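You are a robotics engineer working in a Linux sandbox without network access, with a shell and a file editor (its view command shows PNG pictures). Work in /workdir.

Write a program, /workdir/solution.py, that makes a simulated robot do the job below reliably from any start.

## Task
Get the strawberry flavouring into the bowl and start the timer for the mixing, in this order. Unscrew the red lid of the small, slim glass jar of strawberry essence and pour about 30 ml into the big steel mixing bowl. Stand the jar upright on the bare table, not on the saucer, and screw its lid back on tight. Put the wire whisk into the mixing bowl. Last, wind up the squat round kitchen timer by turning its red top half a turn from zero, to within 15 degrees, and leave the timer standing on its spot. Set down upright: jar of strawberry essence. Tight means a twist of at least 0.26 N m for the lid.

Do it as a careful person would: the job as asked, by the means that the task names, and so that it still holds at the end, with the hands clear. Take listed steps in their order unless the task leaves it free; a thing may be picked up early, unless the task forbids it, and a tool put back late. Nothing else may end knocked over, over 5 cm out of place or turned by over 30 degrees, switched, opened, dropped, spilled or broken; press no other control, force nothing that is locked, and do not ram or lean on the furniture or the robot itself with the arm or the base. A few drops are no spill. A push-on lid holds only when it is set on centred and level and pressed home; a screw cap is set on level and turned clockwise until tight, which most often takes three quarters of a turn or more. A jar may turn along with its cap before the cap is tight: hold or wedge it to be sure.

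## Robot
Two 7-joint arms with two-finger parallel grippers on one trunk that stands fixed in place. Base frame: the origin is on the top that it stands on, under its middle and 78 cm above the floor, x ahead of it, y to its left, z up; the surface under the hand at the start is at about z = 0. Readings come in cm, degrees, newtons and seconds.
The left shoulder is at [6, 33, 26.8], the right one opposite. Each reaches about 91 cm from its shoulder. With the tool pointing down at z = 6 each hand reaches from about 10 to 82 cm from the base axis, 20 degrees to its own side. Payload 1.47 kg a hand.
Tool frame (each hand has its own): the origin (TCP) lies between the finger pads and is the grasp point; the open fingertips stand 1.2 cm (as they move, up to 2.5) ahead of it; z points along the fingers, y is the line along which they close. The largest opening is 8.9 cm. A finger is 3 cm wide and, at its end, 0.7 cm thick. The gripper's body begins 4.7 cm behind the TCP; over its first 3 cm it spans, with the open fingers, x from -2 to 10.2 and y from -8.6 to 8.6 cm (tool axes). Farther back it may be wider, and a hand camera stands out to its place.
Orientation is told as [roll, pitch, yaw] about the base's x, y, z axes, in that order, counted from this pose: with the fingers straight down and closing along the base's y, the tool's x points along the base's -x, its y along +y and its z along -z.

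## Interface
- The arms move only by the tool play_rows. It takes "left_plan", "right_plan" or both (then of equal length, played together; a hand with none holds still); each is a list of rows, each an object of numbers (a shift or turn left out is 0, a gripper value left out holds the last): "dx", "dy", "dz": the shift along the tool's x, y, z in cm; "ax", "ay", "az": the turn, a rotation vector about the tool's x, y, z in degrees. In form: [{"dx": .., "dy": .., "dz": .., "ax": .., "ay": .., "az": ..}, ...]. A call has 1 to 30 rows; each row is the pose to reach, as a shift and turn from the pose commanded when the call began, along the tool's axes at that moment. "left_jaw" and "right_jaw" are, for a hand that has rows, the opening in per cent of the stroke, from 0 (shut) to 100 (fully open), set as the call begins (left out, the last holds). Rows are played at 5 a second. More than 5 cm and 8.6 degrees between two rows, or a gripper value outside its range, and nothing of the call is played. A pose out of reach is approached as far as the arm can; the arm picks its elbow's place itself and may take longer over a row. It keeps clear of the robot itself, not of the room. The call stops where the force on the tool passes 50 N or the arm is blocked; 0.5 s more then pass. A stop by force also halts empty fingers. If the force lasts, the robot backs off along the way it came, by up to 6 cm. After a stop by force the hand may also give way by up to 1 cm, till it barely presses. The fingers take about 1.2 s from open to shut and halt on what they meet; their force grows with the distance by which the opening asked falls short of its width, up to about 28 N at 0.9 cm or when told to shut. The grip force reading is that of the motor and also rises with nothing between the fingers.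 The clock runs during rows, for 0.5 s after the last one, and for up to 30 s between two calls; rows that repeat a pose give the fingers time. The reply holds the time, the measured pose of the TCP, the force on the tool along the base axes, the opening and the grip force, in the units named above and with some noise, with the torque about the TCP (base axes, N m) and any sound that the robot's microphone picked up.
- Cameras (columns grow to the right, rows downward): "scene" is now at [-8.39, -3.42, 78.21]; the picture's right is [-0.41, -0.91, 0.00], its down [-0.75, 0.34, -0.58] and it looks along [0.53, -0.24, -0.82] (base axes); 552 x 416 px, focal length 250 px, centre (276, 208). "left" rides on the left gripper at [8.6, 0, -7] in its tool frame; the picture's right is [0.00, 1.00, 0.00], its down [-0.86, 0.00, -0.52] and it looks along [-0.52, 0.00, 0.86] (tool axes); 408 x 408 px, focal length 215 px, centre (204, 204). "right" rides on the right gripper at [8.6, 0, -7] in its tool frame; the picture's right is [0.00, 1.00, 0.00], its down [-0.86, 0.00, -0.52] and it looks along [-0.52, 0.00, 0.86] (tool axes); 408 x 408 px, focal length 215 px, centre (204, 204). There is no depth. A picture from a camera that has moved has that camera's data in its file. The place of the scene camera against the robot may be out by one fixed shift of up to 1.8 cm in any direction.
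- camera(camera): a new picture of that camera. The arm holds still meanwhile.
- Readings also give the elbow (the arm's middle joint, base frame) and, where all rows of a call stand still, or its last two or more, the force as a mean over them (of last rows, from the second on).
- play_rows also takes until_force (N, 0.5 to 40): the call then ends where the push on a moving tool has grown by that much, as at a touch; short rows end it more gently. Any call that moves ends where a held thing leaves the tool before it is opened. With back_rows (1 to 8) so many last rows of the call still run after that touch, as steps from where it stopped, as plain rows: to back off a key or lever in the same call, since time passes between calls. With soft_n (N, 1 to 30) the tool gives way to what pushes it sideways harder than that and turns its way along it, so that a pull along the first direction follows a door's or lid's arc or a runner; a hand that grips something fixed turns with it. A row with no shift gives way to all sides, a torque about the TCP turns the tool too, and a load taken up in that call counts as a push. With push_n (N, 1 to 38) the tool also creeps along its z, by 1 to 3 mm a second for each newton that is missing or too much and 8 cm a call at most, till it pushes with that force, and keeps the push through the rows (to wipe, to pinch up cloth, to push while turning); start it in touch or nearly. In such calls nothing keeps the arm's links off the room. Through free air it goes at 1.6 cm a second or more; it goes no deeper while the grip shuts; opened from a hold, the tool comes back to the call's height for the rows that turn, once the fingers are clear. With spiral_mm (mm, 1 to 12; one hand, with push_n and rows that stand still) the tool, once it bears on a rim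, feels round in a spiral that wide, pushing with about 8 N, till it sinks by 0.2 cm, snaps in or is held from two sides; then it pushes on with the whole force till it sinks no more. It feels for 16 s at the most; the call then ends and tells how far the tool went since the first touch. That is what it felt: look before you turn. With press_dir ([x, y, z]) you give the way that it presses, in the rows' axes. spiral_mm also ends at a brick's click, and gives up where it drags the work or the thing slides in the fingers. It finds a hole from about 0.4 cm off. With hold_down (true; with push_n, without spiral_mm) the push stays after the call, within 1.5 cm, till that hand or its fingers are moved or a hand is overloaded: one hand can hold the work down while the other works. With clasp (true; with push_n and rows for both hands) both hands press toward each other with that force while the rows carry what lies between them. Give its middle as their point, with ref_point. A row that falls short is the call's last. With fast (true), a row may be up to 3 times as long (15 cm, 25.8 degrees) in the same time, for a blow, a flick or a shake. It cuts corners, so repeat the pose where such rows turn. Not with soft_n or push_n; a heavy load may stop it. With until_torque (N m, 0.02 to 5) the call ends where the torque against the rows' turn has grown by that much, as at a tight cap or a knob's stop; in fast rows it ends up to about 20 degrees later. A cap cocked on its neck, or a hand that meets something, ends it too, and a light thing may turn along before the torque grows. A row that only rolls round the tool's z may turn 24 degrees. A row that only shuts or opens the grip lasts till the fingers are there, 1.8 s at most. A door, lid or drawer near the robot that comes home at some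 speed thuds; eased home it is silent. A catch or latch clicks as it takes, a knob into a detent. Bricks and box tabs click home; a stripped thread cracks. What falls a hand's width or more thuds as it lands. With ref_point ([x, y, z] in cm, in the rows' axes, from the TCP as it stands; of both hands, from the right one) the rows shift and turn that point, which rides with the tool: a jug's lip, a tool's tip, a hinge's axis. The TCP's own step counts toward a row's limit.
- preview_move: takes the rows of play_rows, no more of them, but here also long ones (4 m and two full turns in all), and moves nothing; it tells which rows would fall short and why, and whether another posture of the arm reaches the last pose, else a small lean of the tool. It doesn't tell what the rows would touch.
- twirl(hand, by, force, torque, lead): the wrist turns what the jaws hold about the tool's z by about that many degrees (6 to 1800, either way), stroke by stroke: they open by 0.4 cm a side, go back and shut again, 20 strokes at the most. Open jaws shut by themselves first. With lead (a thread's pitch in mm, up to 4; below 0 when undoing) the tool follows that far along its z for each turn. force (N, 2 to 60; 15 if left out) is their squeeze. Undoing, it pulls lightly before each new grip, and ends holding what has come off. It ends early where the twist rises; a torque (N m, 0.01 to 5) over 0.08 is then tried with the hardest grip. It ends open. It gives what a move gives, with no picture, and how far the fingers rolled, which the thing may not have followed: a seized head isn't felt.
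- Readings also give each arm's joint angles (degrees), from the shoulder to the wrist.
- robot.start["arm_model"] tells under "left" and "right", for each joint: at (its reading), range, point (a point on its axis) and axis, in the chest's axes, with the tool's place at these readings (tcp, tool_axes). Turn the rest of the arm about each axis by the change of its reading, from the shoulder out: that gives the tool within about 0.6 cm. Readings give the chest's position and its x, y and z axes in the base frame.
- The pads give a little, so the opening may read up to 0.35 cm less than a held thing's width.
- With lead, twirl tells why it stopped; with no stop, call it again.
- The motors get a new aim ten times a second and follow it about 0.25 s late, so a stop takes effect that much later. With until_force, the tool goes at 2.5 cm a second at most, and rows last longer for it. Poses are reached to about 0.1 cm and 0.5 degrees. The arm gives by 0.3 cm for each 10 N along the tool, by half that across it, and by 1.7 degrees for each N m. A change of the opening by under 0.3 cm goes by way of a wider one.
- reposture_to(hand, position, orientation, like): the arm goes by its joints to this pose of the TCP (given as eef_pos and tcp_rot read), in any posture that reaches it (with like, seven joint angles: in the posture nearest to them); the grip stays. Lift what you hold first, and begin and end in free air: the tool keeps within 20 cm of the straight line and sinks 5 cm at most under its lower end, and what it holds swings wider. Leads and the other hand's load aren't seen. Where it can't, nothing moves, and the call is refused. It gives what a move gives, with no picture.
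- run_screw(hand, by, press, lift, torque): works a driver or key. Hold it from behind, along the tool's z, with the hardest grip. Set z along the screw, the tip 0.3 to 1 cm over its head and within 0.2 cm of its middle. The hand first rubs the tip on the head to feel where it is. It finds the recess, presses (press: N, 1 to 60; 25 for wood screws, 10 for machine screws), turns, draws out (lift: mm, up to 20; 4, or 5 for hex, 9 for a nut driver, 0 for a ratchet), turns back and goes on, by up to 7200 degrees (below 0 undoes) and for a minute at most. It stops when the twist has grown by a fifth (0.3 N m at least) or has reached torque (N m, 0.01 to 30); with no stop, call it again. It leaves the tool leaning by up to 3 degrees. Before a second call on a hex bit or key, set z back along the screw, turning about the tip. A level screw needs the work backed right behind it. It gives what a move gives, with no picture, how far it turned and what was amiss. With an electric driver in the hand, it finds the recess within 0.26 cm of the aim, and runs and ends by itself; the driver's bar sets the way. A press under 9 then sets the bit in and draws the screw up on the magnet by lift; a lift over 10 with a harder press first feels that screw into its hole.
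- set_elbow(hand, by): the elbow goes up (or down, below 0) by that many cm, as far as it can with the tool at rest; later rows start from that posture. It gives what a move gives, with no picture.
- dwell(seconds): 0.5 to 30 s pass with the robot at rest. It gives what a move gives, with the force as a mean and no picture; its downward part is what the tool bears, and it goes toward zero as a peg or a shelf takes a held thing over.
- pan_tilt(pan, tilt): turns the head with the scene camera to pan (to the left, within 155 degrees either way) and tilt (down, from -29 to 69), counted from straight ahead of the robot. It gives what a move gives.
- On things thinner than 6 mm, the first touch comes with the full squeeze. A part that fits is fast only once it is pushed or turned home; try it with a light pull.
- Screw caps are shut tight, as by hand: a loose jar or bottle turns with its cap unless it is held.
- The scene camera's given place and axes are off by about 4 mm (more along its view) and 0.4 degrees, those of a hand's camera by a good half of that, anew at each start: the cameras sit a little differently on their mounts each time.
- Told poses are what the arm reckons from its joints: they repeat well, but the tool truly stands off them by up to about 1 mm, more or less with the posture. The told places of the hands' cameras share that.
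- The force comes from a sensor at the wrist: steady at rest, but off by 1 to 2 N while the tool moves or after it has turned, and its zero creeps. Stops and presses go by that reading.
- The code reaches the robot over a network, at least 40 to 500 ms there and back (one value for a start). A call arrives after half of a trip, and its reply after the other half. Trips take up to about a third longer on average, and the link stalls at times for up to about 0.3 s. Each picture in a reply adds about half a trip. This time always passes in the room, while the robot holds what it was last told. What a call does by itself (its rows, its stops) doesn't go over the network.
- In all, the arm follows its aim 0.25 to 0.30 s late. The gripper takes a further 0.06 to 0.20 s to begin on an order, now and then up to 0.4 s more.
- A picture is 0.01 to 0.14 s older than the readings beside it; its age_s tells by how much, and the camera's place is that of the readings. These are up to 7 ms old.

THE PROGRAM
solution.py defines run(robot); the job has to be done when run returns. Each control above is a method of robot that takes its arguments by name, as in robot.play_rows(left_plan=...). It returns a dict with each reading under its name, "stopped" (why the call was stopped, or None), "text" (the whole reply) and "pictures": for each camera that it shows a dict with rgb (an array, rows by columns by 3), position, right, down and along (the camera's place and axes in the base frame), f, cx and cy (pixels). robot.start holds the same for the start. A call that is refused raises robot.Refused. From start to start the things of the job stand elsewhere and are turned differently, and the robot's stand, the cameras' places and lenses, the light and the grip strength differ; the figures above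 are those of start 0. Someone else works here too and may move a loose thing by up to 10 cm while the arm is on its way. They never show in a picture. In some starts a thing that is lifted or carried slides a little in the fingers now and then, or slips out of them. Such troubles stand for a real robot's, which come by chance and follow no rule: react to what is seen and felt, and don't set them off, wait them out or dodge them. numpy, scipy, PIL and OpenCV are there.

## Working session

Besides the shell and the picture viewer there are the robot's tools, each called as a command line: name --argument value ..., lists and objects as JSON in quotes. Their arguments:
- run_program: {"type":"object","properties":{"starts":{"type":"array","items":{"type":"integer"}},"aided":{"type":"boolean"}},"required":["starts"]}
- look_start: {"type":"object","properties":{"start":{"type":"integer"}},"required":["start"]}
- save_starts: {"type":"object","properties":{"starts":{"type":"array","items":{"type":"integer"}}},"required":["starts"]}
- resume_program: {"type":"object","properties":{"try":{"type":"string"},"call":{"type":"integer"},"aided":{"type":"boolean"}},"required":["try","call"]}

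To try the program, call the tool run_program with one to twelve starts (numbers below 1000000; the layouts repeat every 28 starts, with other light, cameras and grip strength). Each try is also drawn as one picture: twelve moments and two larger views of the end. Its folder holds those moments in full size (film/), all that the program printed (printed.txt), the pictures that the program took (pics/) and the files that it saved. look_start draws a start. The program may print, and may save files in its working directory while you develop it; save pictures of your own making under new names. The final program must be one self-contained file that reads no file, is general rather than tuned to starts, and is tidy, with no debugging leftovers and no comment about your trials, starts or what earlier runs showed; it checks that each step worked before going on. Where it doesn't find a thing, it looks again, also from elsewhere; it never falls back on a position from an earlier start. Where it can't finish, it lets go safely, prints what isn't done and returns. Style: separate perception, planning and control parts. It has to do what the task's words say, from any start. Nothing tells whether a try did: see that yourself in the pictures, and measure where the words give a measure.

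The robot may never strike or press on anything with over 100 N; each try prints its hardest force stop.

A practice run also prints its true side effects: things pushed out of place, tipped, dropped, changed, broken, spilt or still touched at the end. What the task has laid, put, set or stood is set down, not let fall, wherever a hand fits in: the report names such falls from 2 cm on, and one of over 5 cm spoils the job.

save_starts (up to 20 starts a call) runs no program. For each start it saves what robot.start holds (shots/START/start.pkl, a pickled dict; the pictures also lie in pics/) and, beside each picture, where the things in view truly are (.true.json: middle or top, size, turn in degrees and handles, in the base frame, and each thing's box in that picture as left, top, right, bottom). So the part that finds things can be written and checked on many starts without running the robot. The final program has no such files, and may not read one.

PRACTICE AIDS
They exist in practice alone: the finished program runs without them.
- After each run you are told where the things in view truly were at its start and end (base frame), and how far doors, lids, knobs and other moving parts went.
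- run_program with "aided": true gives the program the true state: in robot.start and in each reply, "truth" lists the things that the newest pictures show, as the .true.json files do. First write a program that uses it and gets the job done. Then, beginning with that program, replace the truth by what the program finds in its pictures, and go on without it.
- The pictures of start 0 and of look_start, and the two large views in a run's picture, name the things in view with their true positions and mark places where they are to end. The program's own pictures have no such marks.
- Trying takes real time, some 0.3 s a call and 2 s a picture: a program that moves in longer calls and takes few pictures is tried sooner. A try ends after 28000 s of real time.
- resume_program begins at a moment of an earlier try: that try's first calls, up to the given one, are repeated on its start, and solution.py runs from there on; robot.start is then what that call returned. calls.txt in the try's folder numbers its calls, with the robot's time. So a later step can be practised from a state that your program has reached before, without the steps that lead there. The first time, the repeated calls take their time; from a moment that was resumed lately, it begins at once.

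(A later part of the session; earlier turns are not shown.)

View /tmp/m.png

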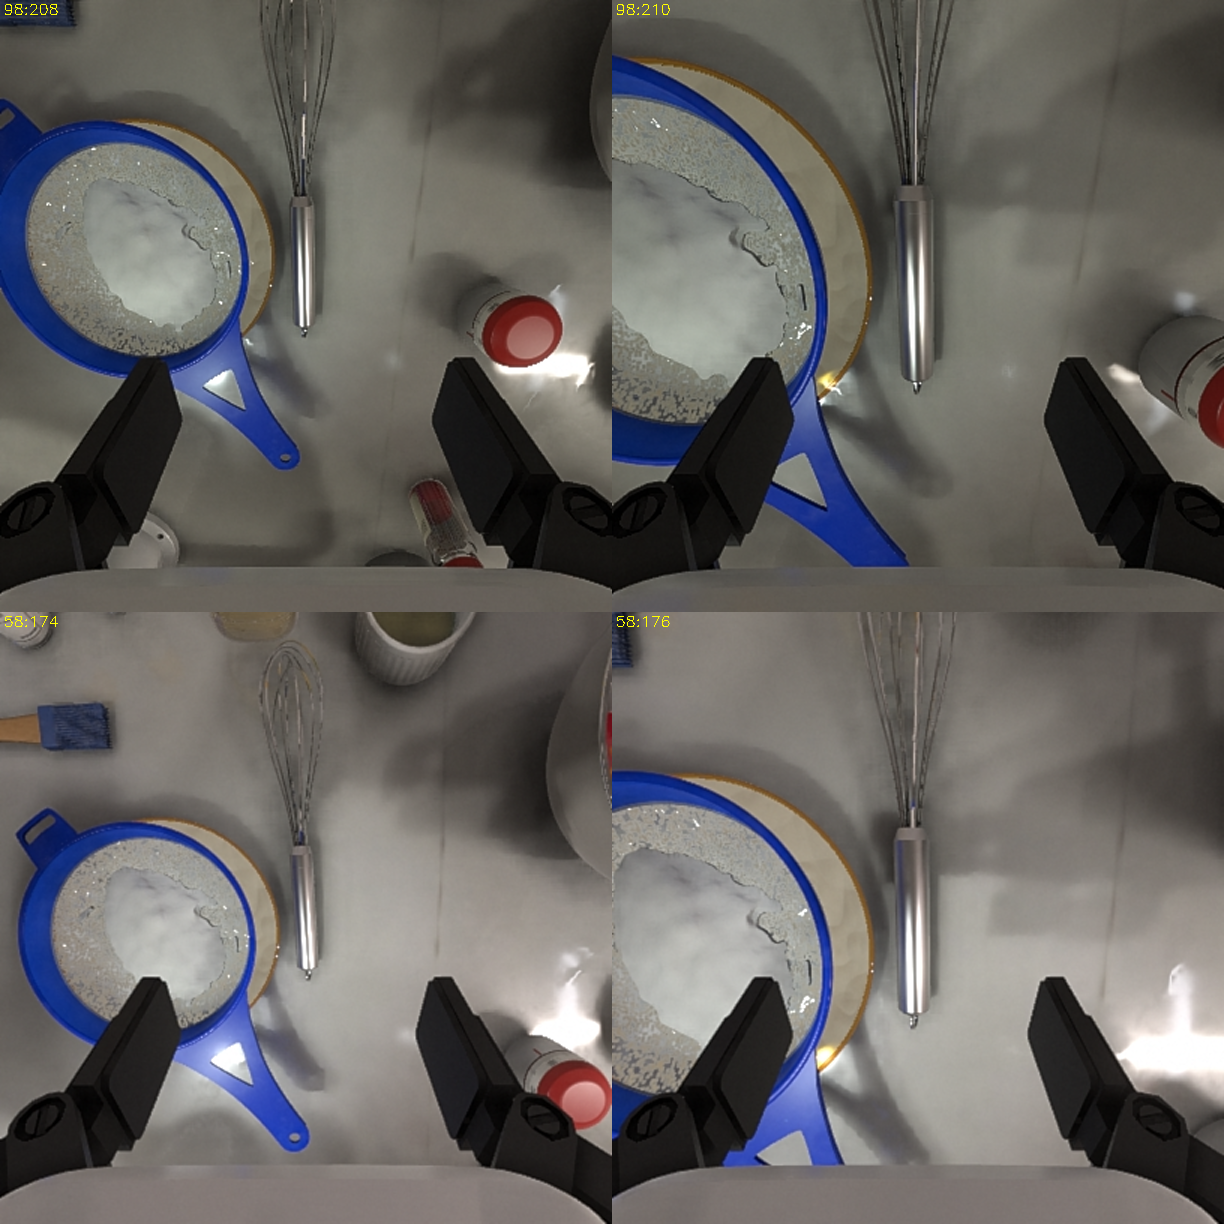

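```bash
cd /workdir && cat dev/src/00_head.py dev/src/05_things.py dev/src/10_geometry.py dev/src/20_body.py dev/src/40_table.py dev/src/50_plan.py
```

```text
import contextlib
import copy
import math
from collections import namedtuple
from functools import partial

import cv2
import numpy as np
from numpy.linalg import norm
from scipy import ndimage, optimize
from scipy.spatial.transform import Rotation

# ---------------------------------------------------------------- the things (cm, degrees, N m)

JAR_RADIUS, JAR_HEIGHT, MOUTH_RADIUS = 2.15, 10.0, 1.6
LID_RADIUS, LID_HEIGHT, CAPPED_HEIGHT = 1.95, 1.8, 10.4
LID_RINGS = ((0.0, 1.75), (-0.2, 1.95), (-1.8, 1.95))     # (height from the top, radius)
THREAD_PITCH, LOOSE_LID = 0.3, 0.25                       # a loose lid sits this much higher than a tight one
SAUCER_RADIUS, SAUCER_FLOOR, SAUCER_RIM = 7.5, 0.6, 2.0
BOWL_RADIUS, BOWL_HEIGHT, BOWL_FLOOR = 12.9, 12.5, 0.7
TIMER_RADIUS, TIMER_HEIGHT = 3.1, 5.9
TIMER_RINGS = ((0.0, 2.0), (-0.4, 2.75), (-1.0, 3.1))
WHISK_HANDLE, HANDLE_RADIUS, HANDLE_HEIGHT = 11.2, 1.1, 1.4
WHISK_TIP, HEAD_RADIUS = 22.4, 2.75                       # the tip is counted from the handle's middle
WHISK_PITCH = 4.5                                         # lying on the table, its head is the higher end
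CLUTTER_HEIGHT = 6.0

# ---------------------------------------------------------------- geometry

UP = np.array([0.0, 0.0, 1.0])
FINGERS_DOWN = np.diag([-1.0, 1.0, -1.0])
Pose = namedtuple("Pose", "p R")


class Trouble(Exception):
    """A step did not work out; the message says what was seen or felt."""


class Lost(Trouble):
    """A thing is not at its last place, and has to be looked for."""


class Slipped(Lost):
    """A thing has left the fingers that held it."""


def turn(rotvec):
    return Rotation.from_rotvec(np.asarray(rotvec, float), degrees=True).as_matrix()


def rotvec(R):
    return Rotation.from_matrix(R).as_rotvec(degrees=True)


def wrap(angle):
    return (angle + 180.0) % 360.0 - 180.0


def heading(angle):
    """Level unit vector(s) at this azimuth."""
    a = np.radians(angle)
    return np.stack([np.cos(a), np.sin(a), np.zeros_like(a)], -1)


def tilted(bearing, dip):
    """The unit vector along a bearing that dips below the level."""
    return heading(bearing) * math.cos(math.radians(dip)) - UP * math.sin(math.radians(dip))


def azimuth(v):
    return math.degrees(math.atan2(v[1], v[0]))


def at(place, z):
    return np.array([place[0], place[1], z], float)


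def gap(a, b):
    """Distance of two places, seen from above."""
    return math.hypot(a[0] - b[0], a[1] - b[1])


def downward(yaw):
    """Fingers down; the hand's camera stands out toward the azimuth yaw + 180."""
    return turn(UP * yaw) @ FINGERS_DOWN


def sideways(bearing, dip):
    """Fingers along the bearing and dipping below the level, camera on top."""
    return turn(heading(bearing + 90) * (dip - 90)) @ downward(bearing + 180)


def lathe(place, rings):
    """Points on level circles, given as (height, radius), round an upright axis."""
    return np.vstack([at(place, z) + heading(np.arange(0, 360, 5.0)) * radius for z, radius in rings])


def shifted(pose, by):
    return Pose(pose.p + by, pose.R)


def between(start, waypoints, step, angle):
    """Poses through the waypoints, at most step cm and angle degrees apart."""
    poses = []
    for end in waypoints:
        swing = rotvec(start.R.T @ end.R)
        n = max(1, math.ceil(max(norm(end.p - start.p) / step, norm(swing) / angle)))
        poses += [Pose(start.p + (end.p - start.p) * i / n, start.R @ turn(swing * i / n))
                  for i in range(1, n + 1)]
        start = end
    return poses


def rolling(point, first, last, step, lead=0.0):
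    """Poses of a hand that points down and rolls from yaw to yaw, rising by lead cm for each left turn."""
    yaws = np.linspace(first, last, 1 + max(1, math.ceil(abs(last - first) / step)))[1:]
    return [Pose(point + UP * lead * (yaw - first) / 360, downward(yaw)) for yaw in yaws]


def pose_in(reading, hand):
    R = Rotation.from_euler("xyz", reading[hand + "_tcp_rot"], degrees=True).as_matrix()
    return Pose(np.array(reading[hand + "_eef_pos"], float), R @ FINGERS_DOWN)


# ---------------------------------------------------------------- the robot's body

HANDS = ("left", "right")
FULL_OPENING = 8.88
JOINT_MARGIN = np.array([8, 8, 8, 2, 8, 8, 8])


def finger_reach(opening):
    """How far the fingertips stand ahead of the TCP."""
    return float(np.interp(opening, [2.2, 4.4, 6.2, FULL_OPENING], [2.5, 2.38, 2.05, 1.2]))


def hand_balls(opening):
    """The hand as balls (x, y, z, radius) in the tool frame."""
    tip, half = finger_reach(opening), opening / 2
    balls = [(8.85, 0, -7.5, 1.8), (6, 0, -9, 1.3), (0, 0, -7, 2.6)]
    for s in (-1, 1):
        balls += [(x, s * (half + 0.45), tip - z, 0.8) for x in (-0.8, 0.8) for z in (0.7, 2, 3.3)]
        balls += [(0, s * (half + 1.3), tip - 4.7, 1.5), (0, s * (half + 2.6), -4.6, 1.6),
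                  (0, s * 3.2, -7, 2.6), (0, s * 1.5, -10, 3.7)]
    balls += [(0, 0, -z, 4.3) for z in range(13, 27, 3)]
    return np.array(balls, float)


def placed(balls, pose):
    return np.column_stack([balls[:, :3] @ pose.R.T + pose.p, balls[:, 3]])


def rod(a, b, radius):
    n = 2 + int(norm(np.subtract(b, a)) / (0.6 * radius))
    return np.column_stack([np.linspace(a, b, n), np.full(n, radius)])


def ball_gap(a, b):
    return (norm(a[:, None, :3] - b[None, :, :3], axis=-1) - a[:, None, 3] - b[None, :, 3]).min()


def post(place, radius, height):
    """An upright cylinder that stands on the table."""
    return [place[0], place[1], radius, height]


def post_gap(balls, posts):
    aside = norm(balls[:, None, :2] - posts[:, :2], axis=-1) - posts[:, 2]
    above = balls[:, None, 2] - posts[:, 3]
    outside = np.hypot(np.maximum(aside, 0), np.maximum(above, 0)) + np.minimum(np.maximum(aside, above), 0)
    return (outside - balls[:, 3:]).min(initial=99.0)


class Linkage:
    """Forward and inverse kinematics of one arm."""

    def __init__(self, start, hand):
        model, chest = start["arm_model"][hand], np.array(start["chest position"], float)
        self.told = np.array(model["at"], float)
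        self.low, self.high = np.array(model["range"], float).T
        self.points = np.array(model["point"], float) + chest
        self.axes = np.array(model["axis"], float)
        self.axes /= norm(self.axes, axis=1)[:, None]
        self.skews = [np.cross(np.eye(3), axis) for axis in self.axes]
        u, _, v = np.linalg.svd(np.array(model["tool_axes"], float).T)
        self.tool = Pose(np.array(model["tcp"], float) + chest, u @ v)
        self.shoulder = self.points[0]
        self.sense = -np.sign(self.axes[6] @ self.tool.R[:, 2])

    def yaw(self, pose, q):
        """The yaw of a hand that points down, counted on with the last joint so that it does not wrap."""
        near = azimuth(pose.p - self.shoulder) + 180 + self.sense * q[6]
        return near + wrap(azimuth(pose.R[:, 1]) - 90 - near)

    def forward(self, q):
        """The tool's pose, and a point and the axis of each joint."""
        R, t, points, axes = np.eye(3), np.zeros(3), np.empty((7, 3)), np.empty((7, 3))
        for i, (a, k) in enumerate(zip(np.radians(q - self.told), self.skews)):
            points[i], axes[i] = R @ self.points[i] + t, R @ self.axes[i]
            R = R + R @ k @ (math.sin(a) * np.eye(3) + (1 - math.cos(a)) * k)
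            t = points[i] - R @ self.points[i]
        return Pose(R @ self.tool.p + t, R @ self.tool.R), points, axes

    def solve(self, pose, q, easy=False):
        """Joint angles near q for a pose, or None; with easy, the elbow is drawn upward."""
        q = np.array(q, float)
        for k in range(45):
            tool, points, axes = self.forward(q)
            error = np.r_[pose.p - tool.p, 20 * np.radians(rotvec(pose.R @ tool.R.T))]
            size, easing = norm(error), easy and k < 15
            if size < 0.05 and not easing:
                return q
            J = np.vstack([np.cross(axes, tool.p - points).T, 20 * axes.T])
            inverse = J.T @ np.linalg.inv(J @ J.T + np.eye(6))
            step = np.degrees(inverse @ error) * min(1.0, 10 / max(size, 1e-9))
            if easing:
                step -= (np.eye(7) - inverse @ J)[:, 2] * 0.6 * q[2]
            q = np.clip(q + step, self.low + JOINT_MARGIN, self.high - JOINT_MARGIN)
        return None

    def follow(self, poses, q):
        """Joint angles along a path, or None where the arm cannot keep to it."""
        track = []
        for pose in poses:
            onward = self.solve(pose, q)
            if onward is None or np.abs(onward - q).max() > 50:
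                return None
            track.append(q := onward)
        return track

    def postures(self, pose):
        """Elbow-up postures for a pose, those with the most play in the wrist first."""
        reach = pose.p - 25 * pose.R[:, 2] - self.shoulder
        swing = azimuth(reach) * self.axes[0, 2]
        across = np.cross(heading(azimuth(reach)), pose.R[:, 2])[2] * self.axes[0, 2]
        found = []
        for roll in (-120, 0, 120):
            q = self.solve(pose, [swing, 0, 0, 120, 90 * across, 65, roll], easy=True)
            sound = q is not None and abs(q[2]) < 45 and q[5] > 10 and abs(q[0] - swing) < 60
            if sound and all(np.abs(q - other).max() > 30 for other in found):
                found.append(q)
        return sorted(found, key=lambda q: abs(q[4]) + abs(q[6]))

    def balls(self, q, opening):
        """The arm, from its shoulder out, as balls in the base frame."""
        tool, points, axes = self.forward(q)
        shoulder, upper, elbow, wrist = points[1:5]
        forearm = wrist + axes[4] * ((elbow - wrist) @ axes[4])
        back, halfway = tool.p - 25 * tool.R[:, 2], 0.45 * (upper - shoulder)
        hump, knee = shoulder + 7 * axes[1], elbow - 7 * axes[3]
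        return np.vstack([
            placed(hand_balls(opening), tool), rod(back, wrist, 4.6),
            rod(back - 3 * axes[5], wrist - 5 * axes[5], 4.2), rod(wrist, forearm, 5.0),
            rod(forearm, knee, 5.2), rod(knee, elbow, 5.2), rod(upper, shoulder + halfway, 5.4),
            rod(hump + halfway, hump, 5.0), rod(hump, shoulder, 5.6), rod(shoulder, at(shoulder, 2), 5.6)])


def trunk_balls():
    """The stand of the head: foot, clamp and pole."""
    return np.vstack([rod([0, 0, 0], [0, 0, 2], 5.5), rod([1, 0, 10], [-8, 0, 10], 3.3),
                      rod([-5, 0, 12], [-11, 0, 70], 2.8)])




def whisk_balls(middle, axis):
    along = np.linspace(-WHISK_HANDLE / 2, WHISK_TIP - HEAD_RADIUS, 18)
    radius = np.interp(along, [WHISK_HANDLE / 2, WHISK_TIP - 6], [HANDLE_RADIUS, HEAD_RADIUS])
    return np.column_stack([middle + along[:, None] * axis, radius])


class Table:
    """Where the things were last seen: the middles of their tops and rims, and the whisk's line.

    The lid has a place of its own only while it is laid aside.
    """

    SIZES = {"timer": (TIMER_RADIUS, TIMER_HEIGHT), "jar": (JAR_RADIUS, CAPPED_HEIGHT + SAUCER_FLOOR),
             "lid": (LID_RADIUS, LID_HEIGHT), "saucer": (SAUCER_RADIUS, SAUCER_RIM),
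             "bowl": (BOWL_RADIUS, BOWL_HEIGHT)}

    def __init__(self):
        self.timer = self.jar = self.lid = self.saucer = self.bowl = self.whisk = None
        self.clutter = np.zeros((0, 4))

    def missing(self):
        return [name for name in ("timer", "jar", "saucer", "bowl", "whisk") if getattr(self, name) is None]

    def posts(self, *but):
        """The known things as posts, all but the named ones."""
        posts = [post(getattr(self, name), *size) for name, size in self.SIZES.items()
                 if name not in but and getattr(self, name) is not None]
        if "whisk" not in but and self.whisk is not None:
            posts += [post(ball, ball[3], ball[2] + ball[3]) for ball in whisk_balls(*self.whisk)]
        return np.array(posts).reshape(-1, 4)

    def obstacles(self, *but):
        return np.vstack([self.posts(*but), self.clutter])

    def put(self, name, place):
        """Takes note of a round thing's place. The jar and its lid stand higher on the saucer than beside it."""
        setattr(self, name, at(place, self.SIZES[name][1]))
        if self.jar is not None:
            self.jar = at(self.jar, self.floor(self.jar) + CAPPED_HEIGHT)
        if self.lid is not None:
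            self.lid = at(self.lid, self.floor(self.lid) + LID_HEIGHT)

    def floor(self, place):
        """The height at which a small thing stands at this place."""
        return SAUCER_FLOOR * (self.saucer is not None and gap(place, self.saucer) < SAUCER_RADIUS - JAR_RADIUS)

    def find(self, name, views, near):
        """The place of a round thing in the views, or None. Things that it could be taken for are masked."""
        radius, height = self.SIZES[name]
        if name in ("bowl", "saucer"):
            return find_rim([view.without(self.posts(name)) for view in views], height, radius, near)
        views = [view.without(self.posts(name, "saucer", "bowl", "whisk")) for view in views]
        if name == "timer":
            return find_red_top(views, height - 0.6, radius - 0.1, near)
        return find_red_top(views, height if near is None else near[2], LID_RADIUS, near)

    def spot(self, name, views, anywhere=False):
        """Looks for a thing in the views, near its last place or anywhere, and tells whether it was seen."""
        if name == "whisk":
            views = [view.without(self.posts(name, "saucer")) for view in views]
            found = find_whisk(views) if anywhere else fit_whisk(views[0], self.whisk[0])
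            if found is not None:
                self.whisk = found[0], tilted(found[1], -WHISK_PITCH)
        else:
            if name == "saucer":
                found = None if self.jar is None else self.find(name, views, self.jar)
            else:
                found = self.find(name, views, None if anywhere else getattr(self, name))
            if found is not None:
                self.put(name, found)
        return found is not None

    def refresh(self, views, *names):
        """Takes note of things that have been moved. One that is not seen is taken to be where it was."""
        for name in names:
            found = self.find(name, views, getattr(self, name))
            if found is not None and gap(found, getattr(self, name)) > 3.0:
                note("MOVED", name, found)  # DEV
                self.put(name, found)

# ---------------------------------------------------------------- planning

TRAVEL_HEIGHT, HOVER_HEIGHT = 34.0, 21.0
LID_OPENING, TIMER_OPENING, JAR_OPENING, WHISK_OPENING = 5.2, 7.6, 7.2, 5.0
LID_GRIP, TIMER_GRIP = 0.9, 0.1             # the TCP's height over the top that it grips
HOLD_HEIGHT, HOLD_DIP, HOLD_DEPTH, HOLD_BACK = 5.0, 12.0, 0.8, 3.0
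POUR_TILT, POUR_HEIGHT = 84.5, 18.5         # at this tilt the slim jar gives off 30 ml and stops by itself
JAR_LIFT, LID_LIFT = 17.5, 4.5
CARRY_HEIGHT, WHISK_SLOPE = 24.0, 33.0
PARKED = np.array([75.0, -52, -46, 115, -36, 104, 32])  # an idle arm: high on its own side, elbow and shoulder out

Roll = namedtuple("Roll", "first last posture")         # yaws of a hand that points down; first to last is clockwise
Hold = namedtuple("Hold", "spot bearing posture")
WhiskPlan = namedtuple("WhiskPlan", "hand dip posture bearing")


def doorway(linkage, pose):
    """The pose at travelling height from which a low pose is entered."""
    p = at(pose.p, max(pose.p[2], TRAVEL_HEIGHT))
    wrist = p - 25 * pose.R[:, 2] - linkage.shoulder
    excess = math.hypot(wrist[0], wrist[1]) - math.sqrt(max(62.0 ** 2 - wrist[2] ** 2, 0.0))
    return Pose(p - heading(azimuth(wrist)) * max(excess, 0.0), pose.R)


def parked_balls(linkage):
    """A parked arm, with the margin that the robot keeps round it."""
    return linkage.balls(PARKED, FULL_OPENING) + [0, 0, 0, 2.2]


def room(balls, posts, bodies):
    """The smallest gap from balls to the posts and to other balls."""
    return min(post_gap(balls, posts), ball_gap(balls, bodies))


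def plan_roll(linkage, point, opening, posts, bodies, spans, need=1.0):
    """The first of the spans through which a hand that points down at this point can roll freely, or None."""
    outward = azimuth(point - linkage.shoulder) + 180
    postures = linkage.postures(Pose(point, downward(outward)))
    ladder = [Pose(at(point, z), downward(outward)) for z in np.linspace(point[2], HOVER_HEIGHT, 3)]
    track = linkage.follow(ladder, postures[0]) if postures else None
    if track is None:
        return None
    rolls = np.arange(linkage.low[6] + 15, linkage.high[6] - 15, 5.0)
    gaps = np.array([min(room(linkage.balls(np.r_[q[:6], roll], opening), posts, bodies) for q in track)
                     for roll in rolls])
    for span in spans:
        n = span // 5
        worst = np.array([gaps[i:i + n + 1].min() for i in range(len(rolls) - n)])
        middles = rolls[:len(worst)] + span / 2
        i = np.argmax(np.minimum(worst, 3.5) - 0.002 * np.abs(middles))
        if worst[i] >= need:
            yaw = outward + linkage.sense * (middles[i] - track[0][6])
            note("roll", point, span, yaw, float(worst[i]))  # DEV
            return Roll(yaw + span / 2, yaw - span / 2, np.r_[track[-1][:6], middles[i] + linkage.sense * span / 2])
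    return None


def holding_pose(spot, bearing, back=0.0):
    """The hand round the body of a jar that stands on this spot, or drawn back from there."""
    R = sideways(bearing, HOLD_DIP)
    return Pose(at(spot, HOLD_HEIGHT) - HOLD_DEPTH * R[:, 2] - back * heading(bearing), R)


def holding_room(spot, bearing, posts):
    hand = hand_balls(JAR_OPENING)
    return min(post_gap(placed(hand, holding_pose(spot, bearing, back)), posts) for back in (0, HOLD_BACK))


def carrying_way(start, end, posts):
    """Places of the jar's foot on the straight way between two spots, just above whatever is under it."""
    way = np.linspace(at(start, 0), at(end, 0), 2 + int(gap(start, end)))
    near = norm(way[:, None, :2] - posts[:, :2], axis=-1) < posts[:, 2] + JAR_RADIUS + 2.5
    return way + UP * (1.2 + (near * posts[:, 3]).max(axis=1, keepdims=True))


def holding_choices(table, holder, turner):
    """Spots and bearings for holding the jar with room round the hand, the best first."""
    posts, spots = table.obstacles("jar"), sheet((14, 56, -34, 16), 0.0, 1.5).reshape(-1, 3)
    spots = spots[within(spots, TABLE, [(table.timer, 11), (table.saucer, 11.5), (table.bowl, BOWL_RADIUS + 6),
                                        (table.whisk[0], 12), (turner.shoulder, 24)])]
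    known, choices = table.posts("jar"), []
    for spot in spots:
        if post_gap(np.array([[*spot, JAR_RADIUS]]), posts) < 2.5:
            continue
        nearby = posts[norm(posts[:, :2] - spot[:2], axis=1) < 40 + posts[:, 2]]
        cost = (0.04 * gap(spot, table.jar) + 0.25 * carrying_way(table.jar, spot, known)[:, 2].max()
                + 0.15 * max(0, 31 - gap(spot, turner.shoulder)) + 0.3 * max(0, 14 - gap(spot, table.timer)))
        for bearing in range(-180, -89, 10):
            if 28 < gap(spot - 25 * heading(bearing), holder.shoulder) < 57:
                free = holding_room(spot, bearing, nearby)
                if free > 0.8:
                    choices.append((cost - min(free, 3.5), spot, bearing))
    return [choice[1:] for choice in sorted(choices, key=lambda choice: choice[0])]


def plan_hold(table, holder, turner):
    """A bare spot on which one hand can hold the jar from the side while the other works its lid from above."""
    posts, best = table.obstacles("jar"), (0, None)
    for rank, (spot, bearing) in enumerate(holding_choices(table, holder, turner)[:150]):
        back = holding_pose(spot, bearing, HOLD_BACK)
        entry = shifted(back, HOVER_HEIGHT * UP)
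        posture = next(iter(holder.postures(entry)), None)
        track = posture is not None and holder.follow(between(entry, [back, holding_pose(spot, bearing)], 6, 10), posture)
        balls = holder.balls(track[-1], 2 * JAR_RADIUS) if track else None
        if track and room(balls, posts, trunk_balls()) > 0.8:
            roll = plan_lid_roll(table, "jar", turner, balls, at(spot, CAPPED_HEIGHT))
            if roll and roll.first - roll.last > best[0]:
                best = roll.first - roll.last, Hold(spot, bearing, posture)
        if best[0] >= (50 if rank < 20 else 30):
            break
    if best[1]: note("hold", best[1].spot, best[1].bearing, rank, best[0], float(holding_room(*best[1][:2], posts)))  # DEV
    return best[1]


def plan_lid_roll(table, name, linkage, other_arm, top=None):
    """The roll for a hand on the lid, be that on the jar or laid aside; or None."""
    point = (getattr(table, name) if top is None else top) + LID_GRIP * UP
    spans = (90, 75, 65, 55, 45, 35) if name == "jar" else (270, 180, 120, 90, 60, 35)
    posts = table.obstacles(name, "saucer" if table.floor(point) else name)
    return plan_roll(linkage, point, LID_OPENING, posts, np.vstack([other_arm, trunk_balls()]), spans)


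def sweeping(start, first, end, last):
    """Poses of a hand that points down as it goes from place to place and from yaw to yaw."""
    return [Pose(place, downward(yaw)) for place, yaw in zip(np.linspace(start, end, 5), np.linspace(first, last, 5))]


def plan_lid_spot(table, linkage, start, joints, other_arm):
    """The way to above a spot for the lid, on the empty saucer or else on the bare table; or None."""
    posts, bodies = table.obstacles(), np.vstack([other_arm, trunk_balls()])
    spots = sheet((12, 52, -36, 6), 0.0, 3.0).reshape(-1, 3)
    spots = [spot for spot in spots[within(spots, TABLE, [(linkage.shoulder, 23), (table.jar, 10)])]
             if post_gap(np.array([[*spot, LID_RADIUS]]), posts) > 3.5]
    first = linkage.yaw(start, joints)
    for spot in [table.saucer] + sorted(spots, key=partial(gap, start.p))[:30]:
        roll = plan_lid_roll(table, "lid", linkage, other_arm, at(spot, table.floor(spot) + LID_HEIGHT))
        if roll:
            last = np.clip(first, roll.last + 15, roll.first - 15)
            way = sweeping(start.p, first, at(spot, start.p[2]), last)
            track = linkage.follow(between(start, way, 4, 10), joints)
            if track and min(ball_gap(linkage.balls(q, LID_OPENING), bodies) for q in track) > 0.8:
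                return way
    return None


def watching_pose(linkage, bowl):
    """The right hand beside and above the bowl, where its camera sees the rim and the floor."""
    return doorway(linkage, Pose(at(bowl, 38) + [-6, -20, 0], downward(75)))


def pouring_poses(bowl, bearing, tilts):
    """The holding hand as it tips the jar to its left, with the lip over the bowl and the foot above its rim."""
    upright = holding_pose(np.zeros(3), bearing)
    left = heading(bearing + 90)
    lip = JAR_HEIGHT * UP + MOUTH_RADIUS * left - upright.p
    poses = []
    for tilt in tilts:
        tip = turn(-tilt * heading(bearing))
        target = at(bowl, POUR_HEIGHT + max(0.0, 14 * math.cos(math.radians(tilt)) - 4)) - 2 * left
        poses.append(Pose(target - tip @ lip, tip @ upright.R))
    return poses


def plan_pour(table, linkage, start, joints, other_arm):
    """The bearing of the hand for pouring: one that its joints allow, with the wrist on the near side; or None."""
    posts, bodies, choices = table.obstacles("jar", "bowl"), np.vstack([other_arm, trunk_balls()]), []
    for bearing in range(-120, -29, 5):
        track = linkage.follow(between(start, pouring_poses(table.bowl, bearing, (0, 35, 70, POUR_TILT + 3)), 6, 15),
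                               joints)
        if track is not None:
            bend = min(q[5] for q in track)
            free = min(room(linkage.balls(q, 2 * JAR_RADIUS), posts, bodies) for q in track)
            if free > 2 and bend > 20:
                swing = max(-70 - bearing, 0.1 * (bearing + 70))
                choices.append((max(0, 50 - bend) + swing + 5 * max(0, 5 - free), bearing))
    note("pour", sorted(choices)[:2])  # DEV
    return min(choices)[1] if choices else None


def whisk_grasp(whisk, dip):
    """The hand on the rear half of the handle, its fingertips just clear of the table."""
    middle, axis = whisk
    R, lean = sideways(azimuth(axis), dip), math.radians(90 - dip)
    height = 0.3 + finger_reach(2 * HANDLE_RADIUS) * math.cos(lean) + 1.5 * math.sin(lean)
    handle = middle - 1.6 * axis
    return Pose(handle - R[:, 2] * (height - handle[2]) / math.cos(lean), R)


def whisk_route(whisk, dip, bowl, bearing):
    """The hand's way with the whisk: off the table, over the bowl, head down, and onto the bowl's floor and rim."""
    grasp, (middle, axis) = whisk_grasp(whisk, dip), whisk
    drawn = shifted(grasp, 3 * UP - 4 * heading(azimuth(axis)))
    R = sideways(bearing, dip + WHISK_PITCH + WHISK_SLOPE)
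    head = R @ grasp.R.T @ (middle + (WHISK_TIP - HEAD_RADIUS) * axis - grasp.p)
    resting = Pose(at(bowl, BOWL_FLOOR + HEAD_RADIUS) + 4.0 * heading(bearing) - head, R)
    over = at(resting.p, CARRY_HEIGHT)
    raised = Pose(at(drawn.p - 3 * heading(azimuth(axis)), CARRY_HEIGHT), drawn.R)
    return [drawn, raised, Pose(over, sideways(bearing, dip)), Pose(over, R), resting]


def whisk_in_bowl(bowl, bearing):
    axis = tilted(bearing, WHISK_SLOPE)
    return at(bowl, BOWL_FLOOR + HEAD_RADIUS) + 4.0 * heading(bearing) - (WHISK_TIP - HEAD_RADIUS) * axis, axis


def whisk_cost(table, linkage, dip, posture, bearing, bodies):
    """How awkward it is to take the whisk to the bowl in this way, or None where it cannot be done."""
    grasp = whisk_grasp(table.whisk, dip)
    path = between(Pose(at(grasp.p, HOVER_HEIGHT), grasp.R),
                   [grasp] + whisk_route(table.whisk, dip, table.bowl, bearing), 9, 20)
    track = linkage.follow(path, posture)
    if track is None or min(q[5] for q in track) < 12:
        return None
    posts = table.posts("whisk", "bowl", "saucer")
    free = min(room(linkage.balls(q, WHISK_OPENING), posts, bodies) for q in track)
    stretch = max(norm(pose.p - 25 * pose.R[:, 2] - linkage.shoulder) for pose in path)
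    handle = min(gap(ball, table.timer) for ball in whisk_balls(*whisk_in_bowl(table.bowl, bearing)))
    if free < 1.5:
        return None
    return (2 * max(0, stretch - 57) + 3 * max(0, 15 - handle) + 3 * max(0, 4 - free) + 0.1 * (90 - dip)
            + 0.03 * abs(wrap(bearing - azimuth(table.whisk[1]))))


def plan_whisk(table, linkages):
    """Which hand takes the whisk, how steeply, and which way its head will point in the bowl; or None."""
    choices = []
    for hand, other in (HANDS, HANDS[::-1]):
        linkage, bodies = linkages[hand], np.vstack([parked_balls(linkages[other]), trunk_balls()])
        toward = azimuth(table.bowl - linkage.shoulder)
        for dip in (75, 65, 55, 47):
            grasp = whisk_grasp(table.whisk, dip)
            for posture in linkage.postures(Pose(at(grasp.p, HOVER_HEIGHT), grasp.R))[:1]:
                for bearing in toward + np.arange(-50, 51, 25):
                    cost = whisk_cost(table, linkage, dip, posture, bearing, bodies)
                    if cost is not None:
                        choices.append((cost, WhiskPlan(hand, dip, posture, bearing)))
    note("whisk plans", len(choices), min([c[0] for c in choices] + [99.0]))  # DEV
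    return min(choices, key=lambda choice: choice[0])[1] if choices else None


def plan_timer(table, linkages):
    """The hand and the roll that wind the timer in the fewest strokes, or None."""
    point, posts = table.timer + TIMER_GRIP * UP, table.posts("timer")
    order = sorted((HANDS, HANDS[::-1]), key=lambda pair: abs(gap(point, linkages[pair[0]].shoulder) - 38))
    for span, need in ((185, 2.0), (95, 2.0), (65, 1.5), (50, 1.0), (35, 0.3)):
        for hand, other in order:
            bodies = np.vstack([parked_balls(linkages[other]), trunk_balls()])
            roll = plan_roll(linkages[hand], point, TIMER_OPENING, posts, bodies, [span], need)
            if roll and gap(point, linkages[hand].shoulder) > 23:
                return hand, roll
    return None
```

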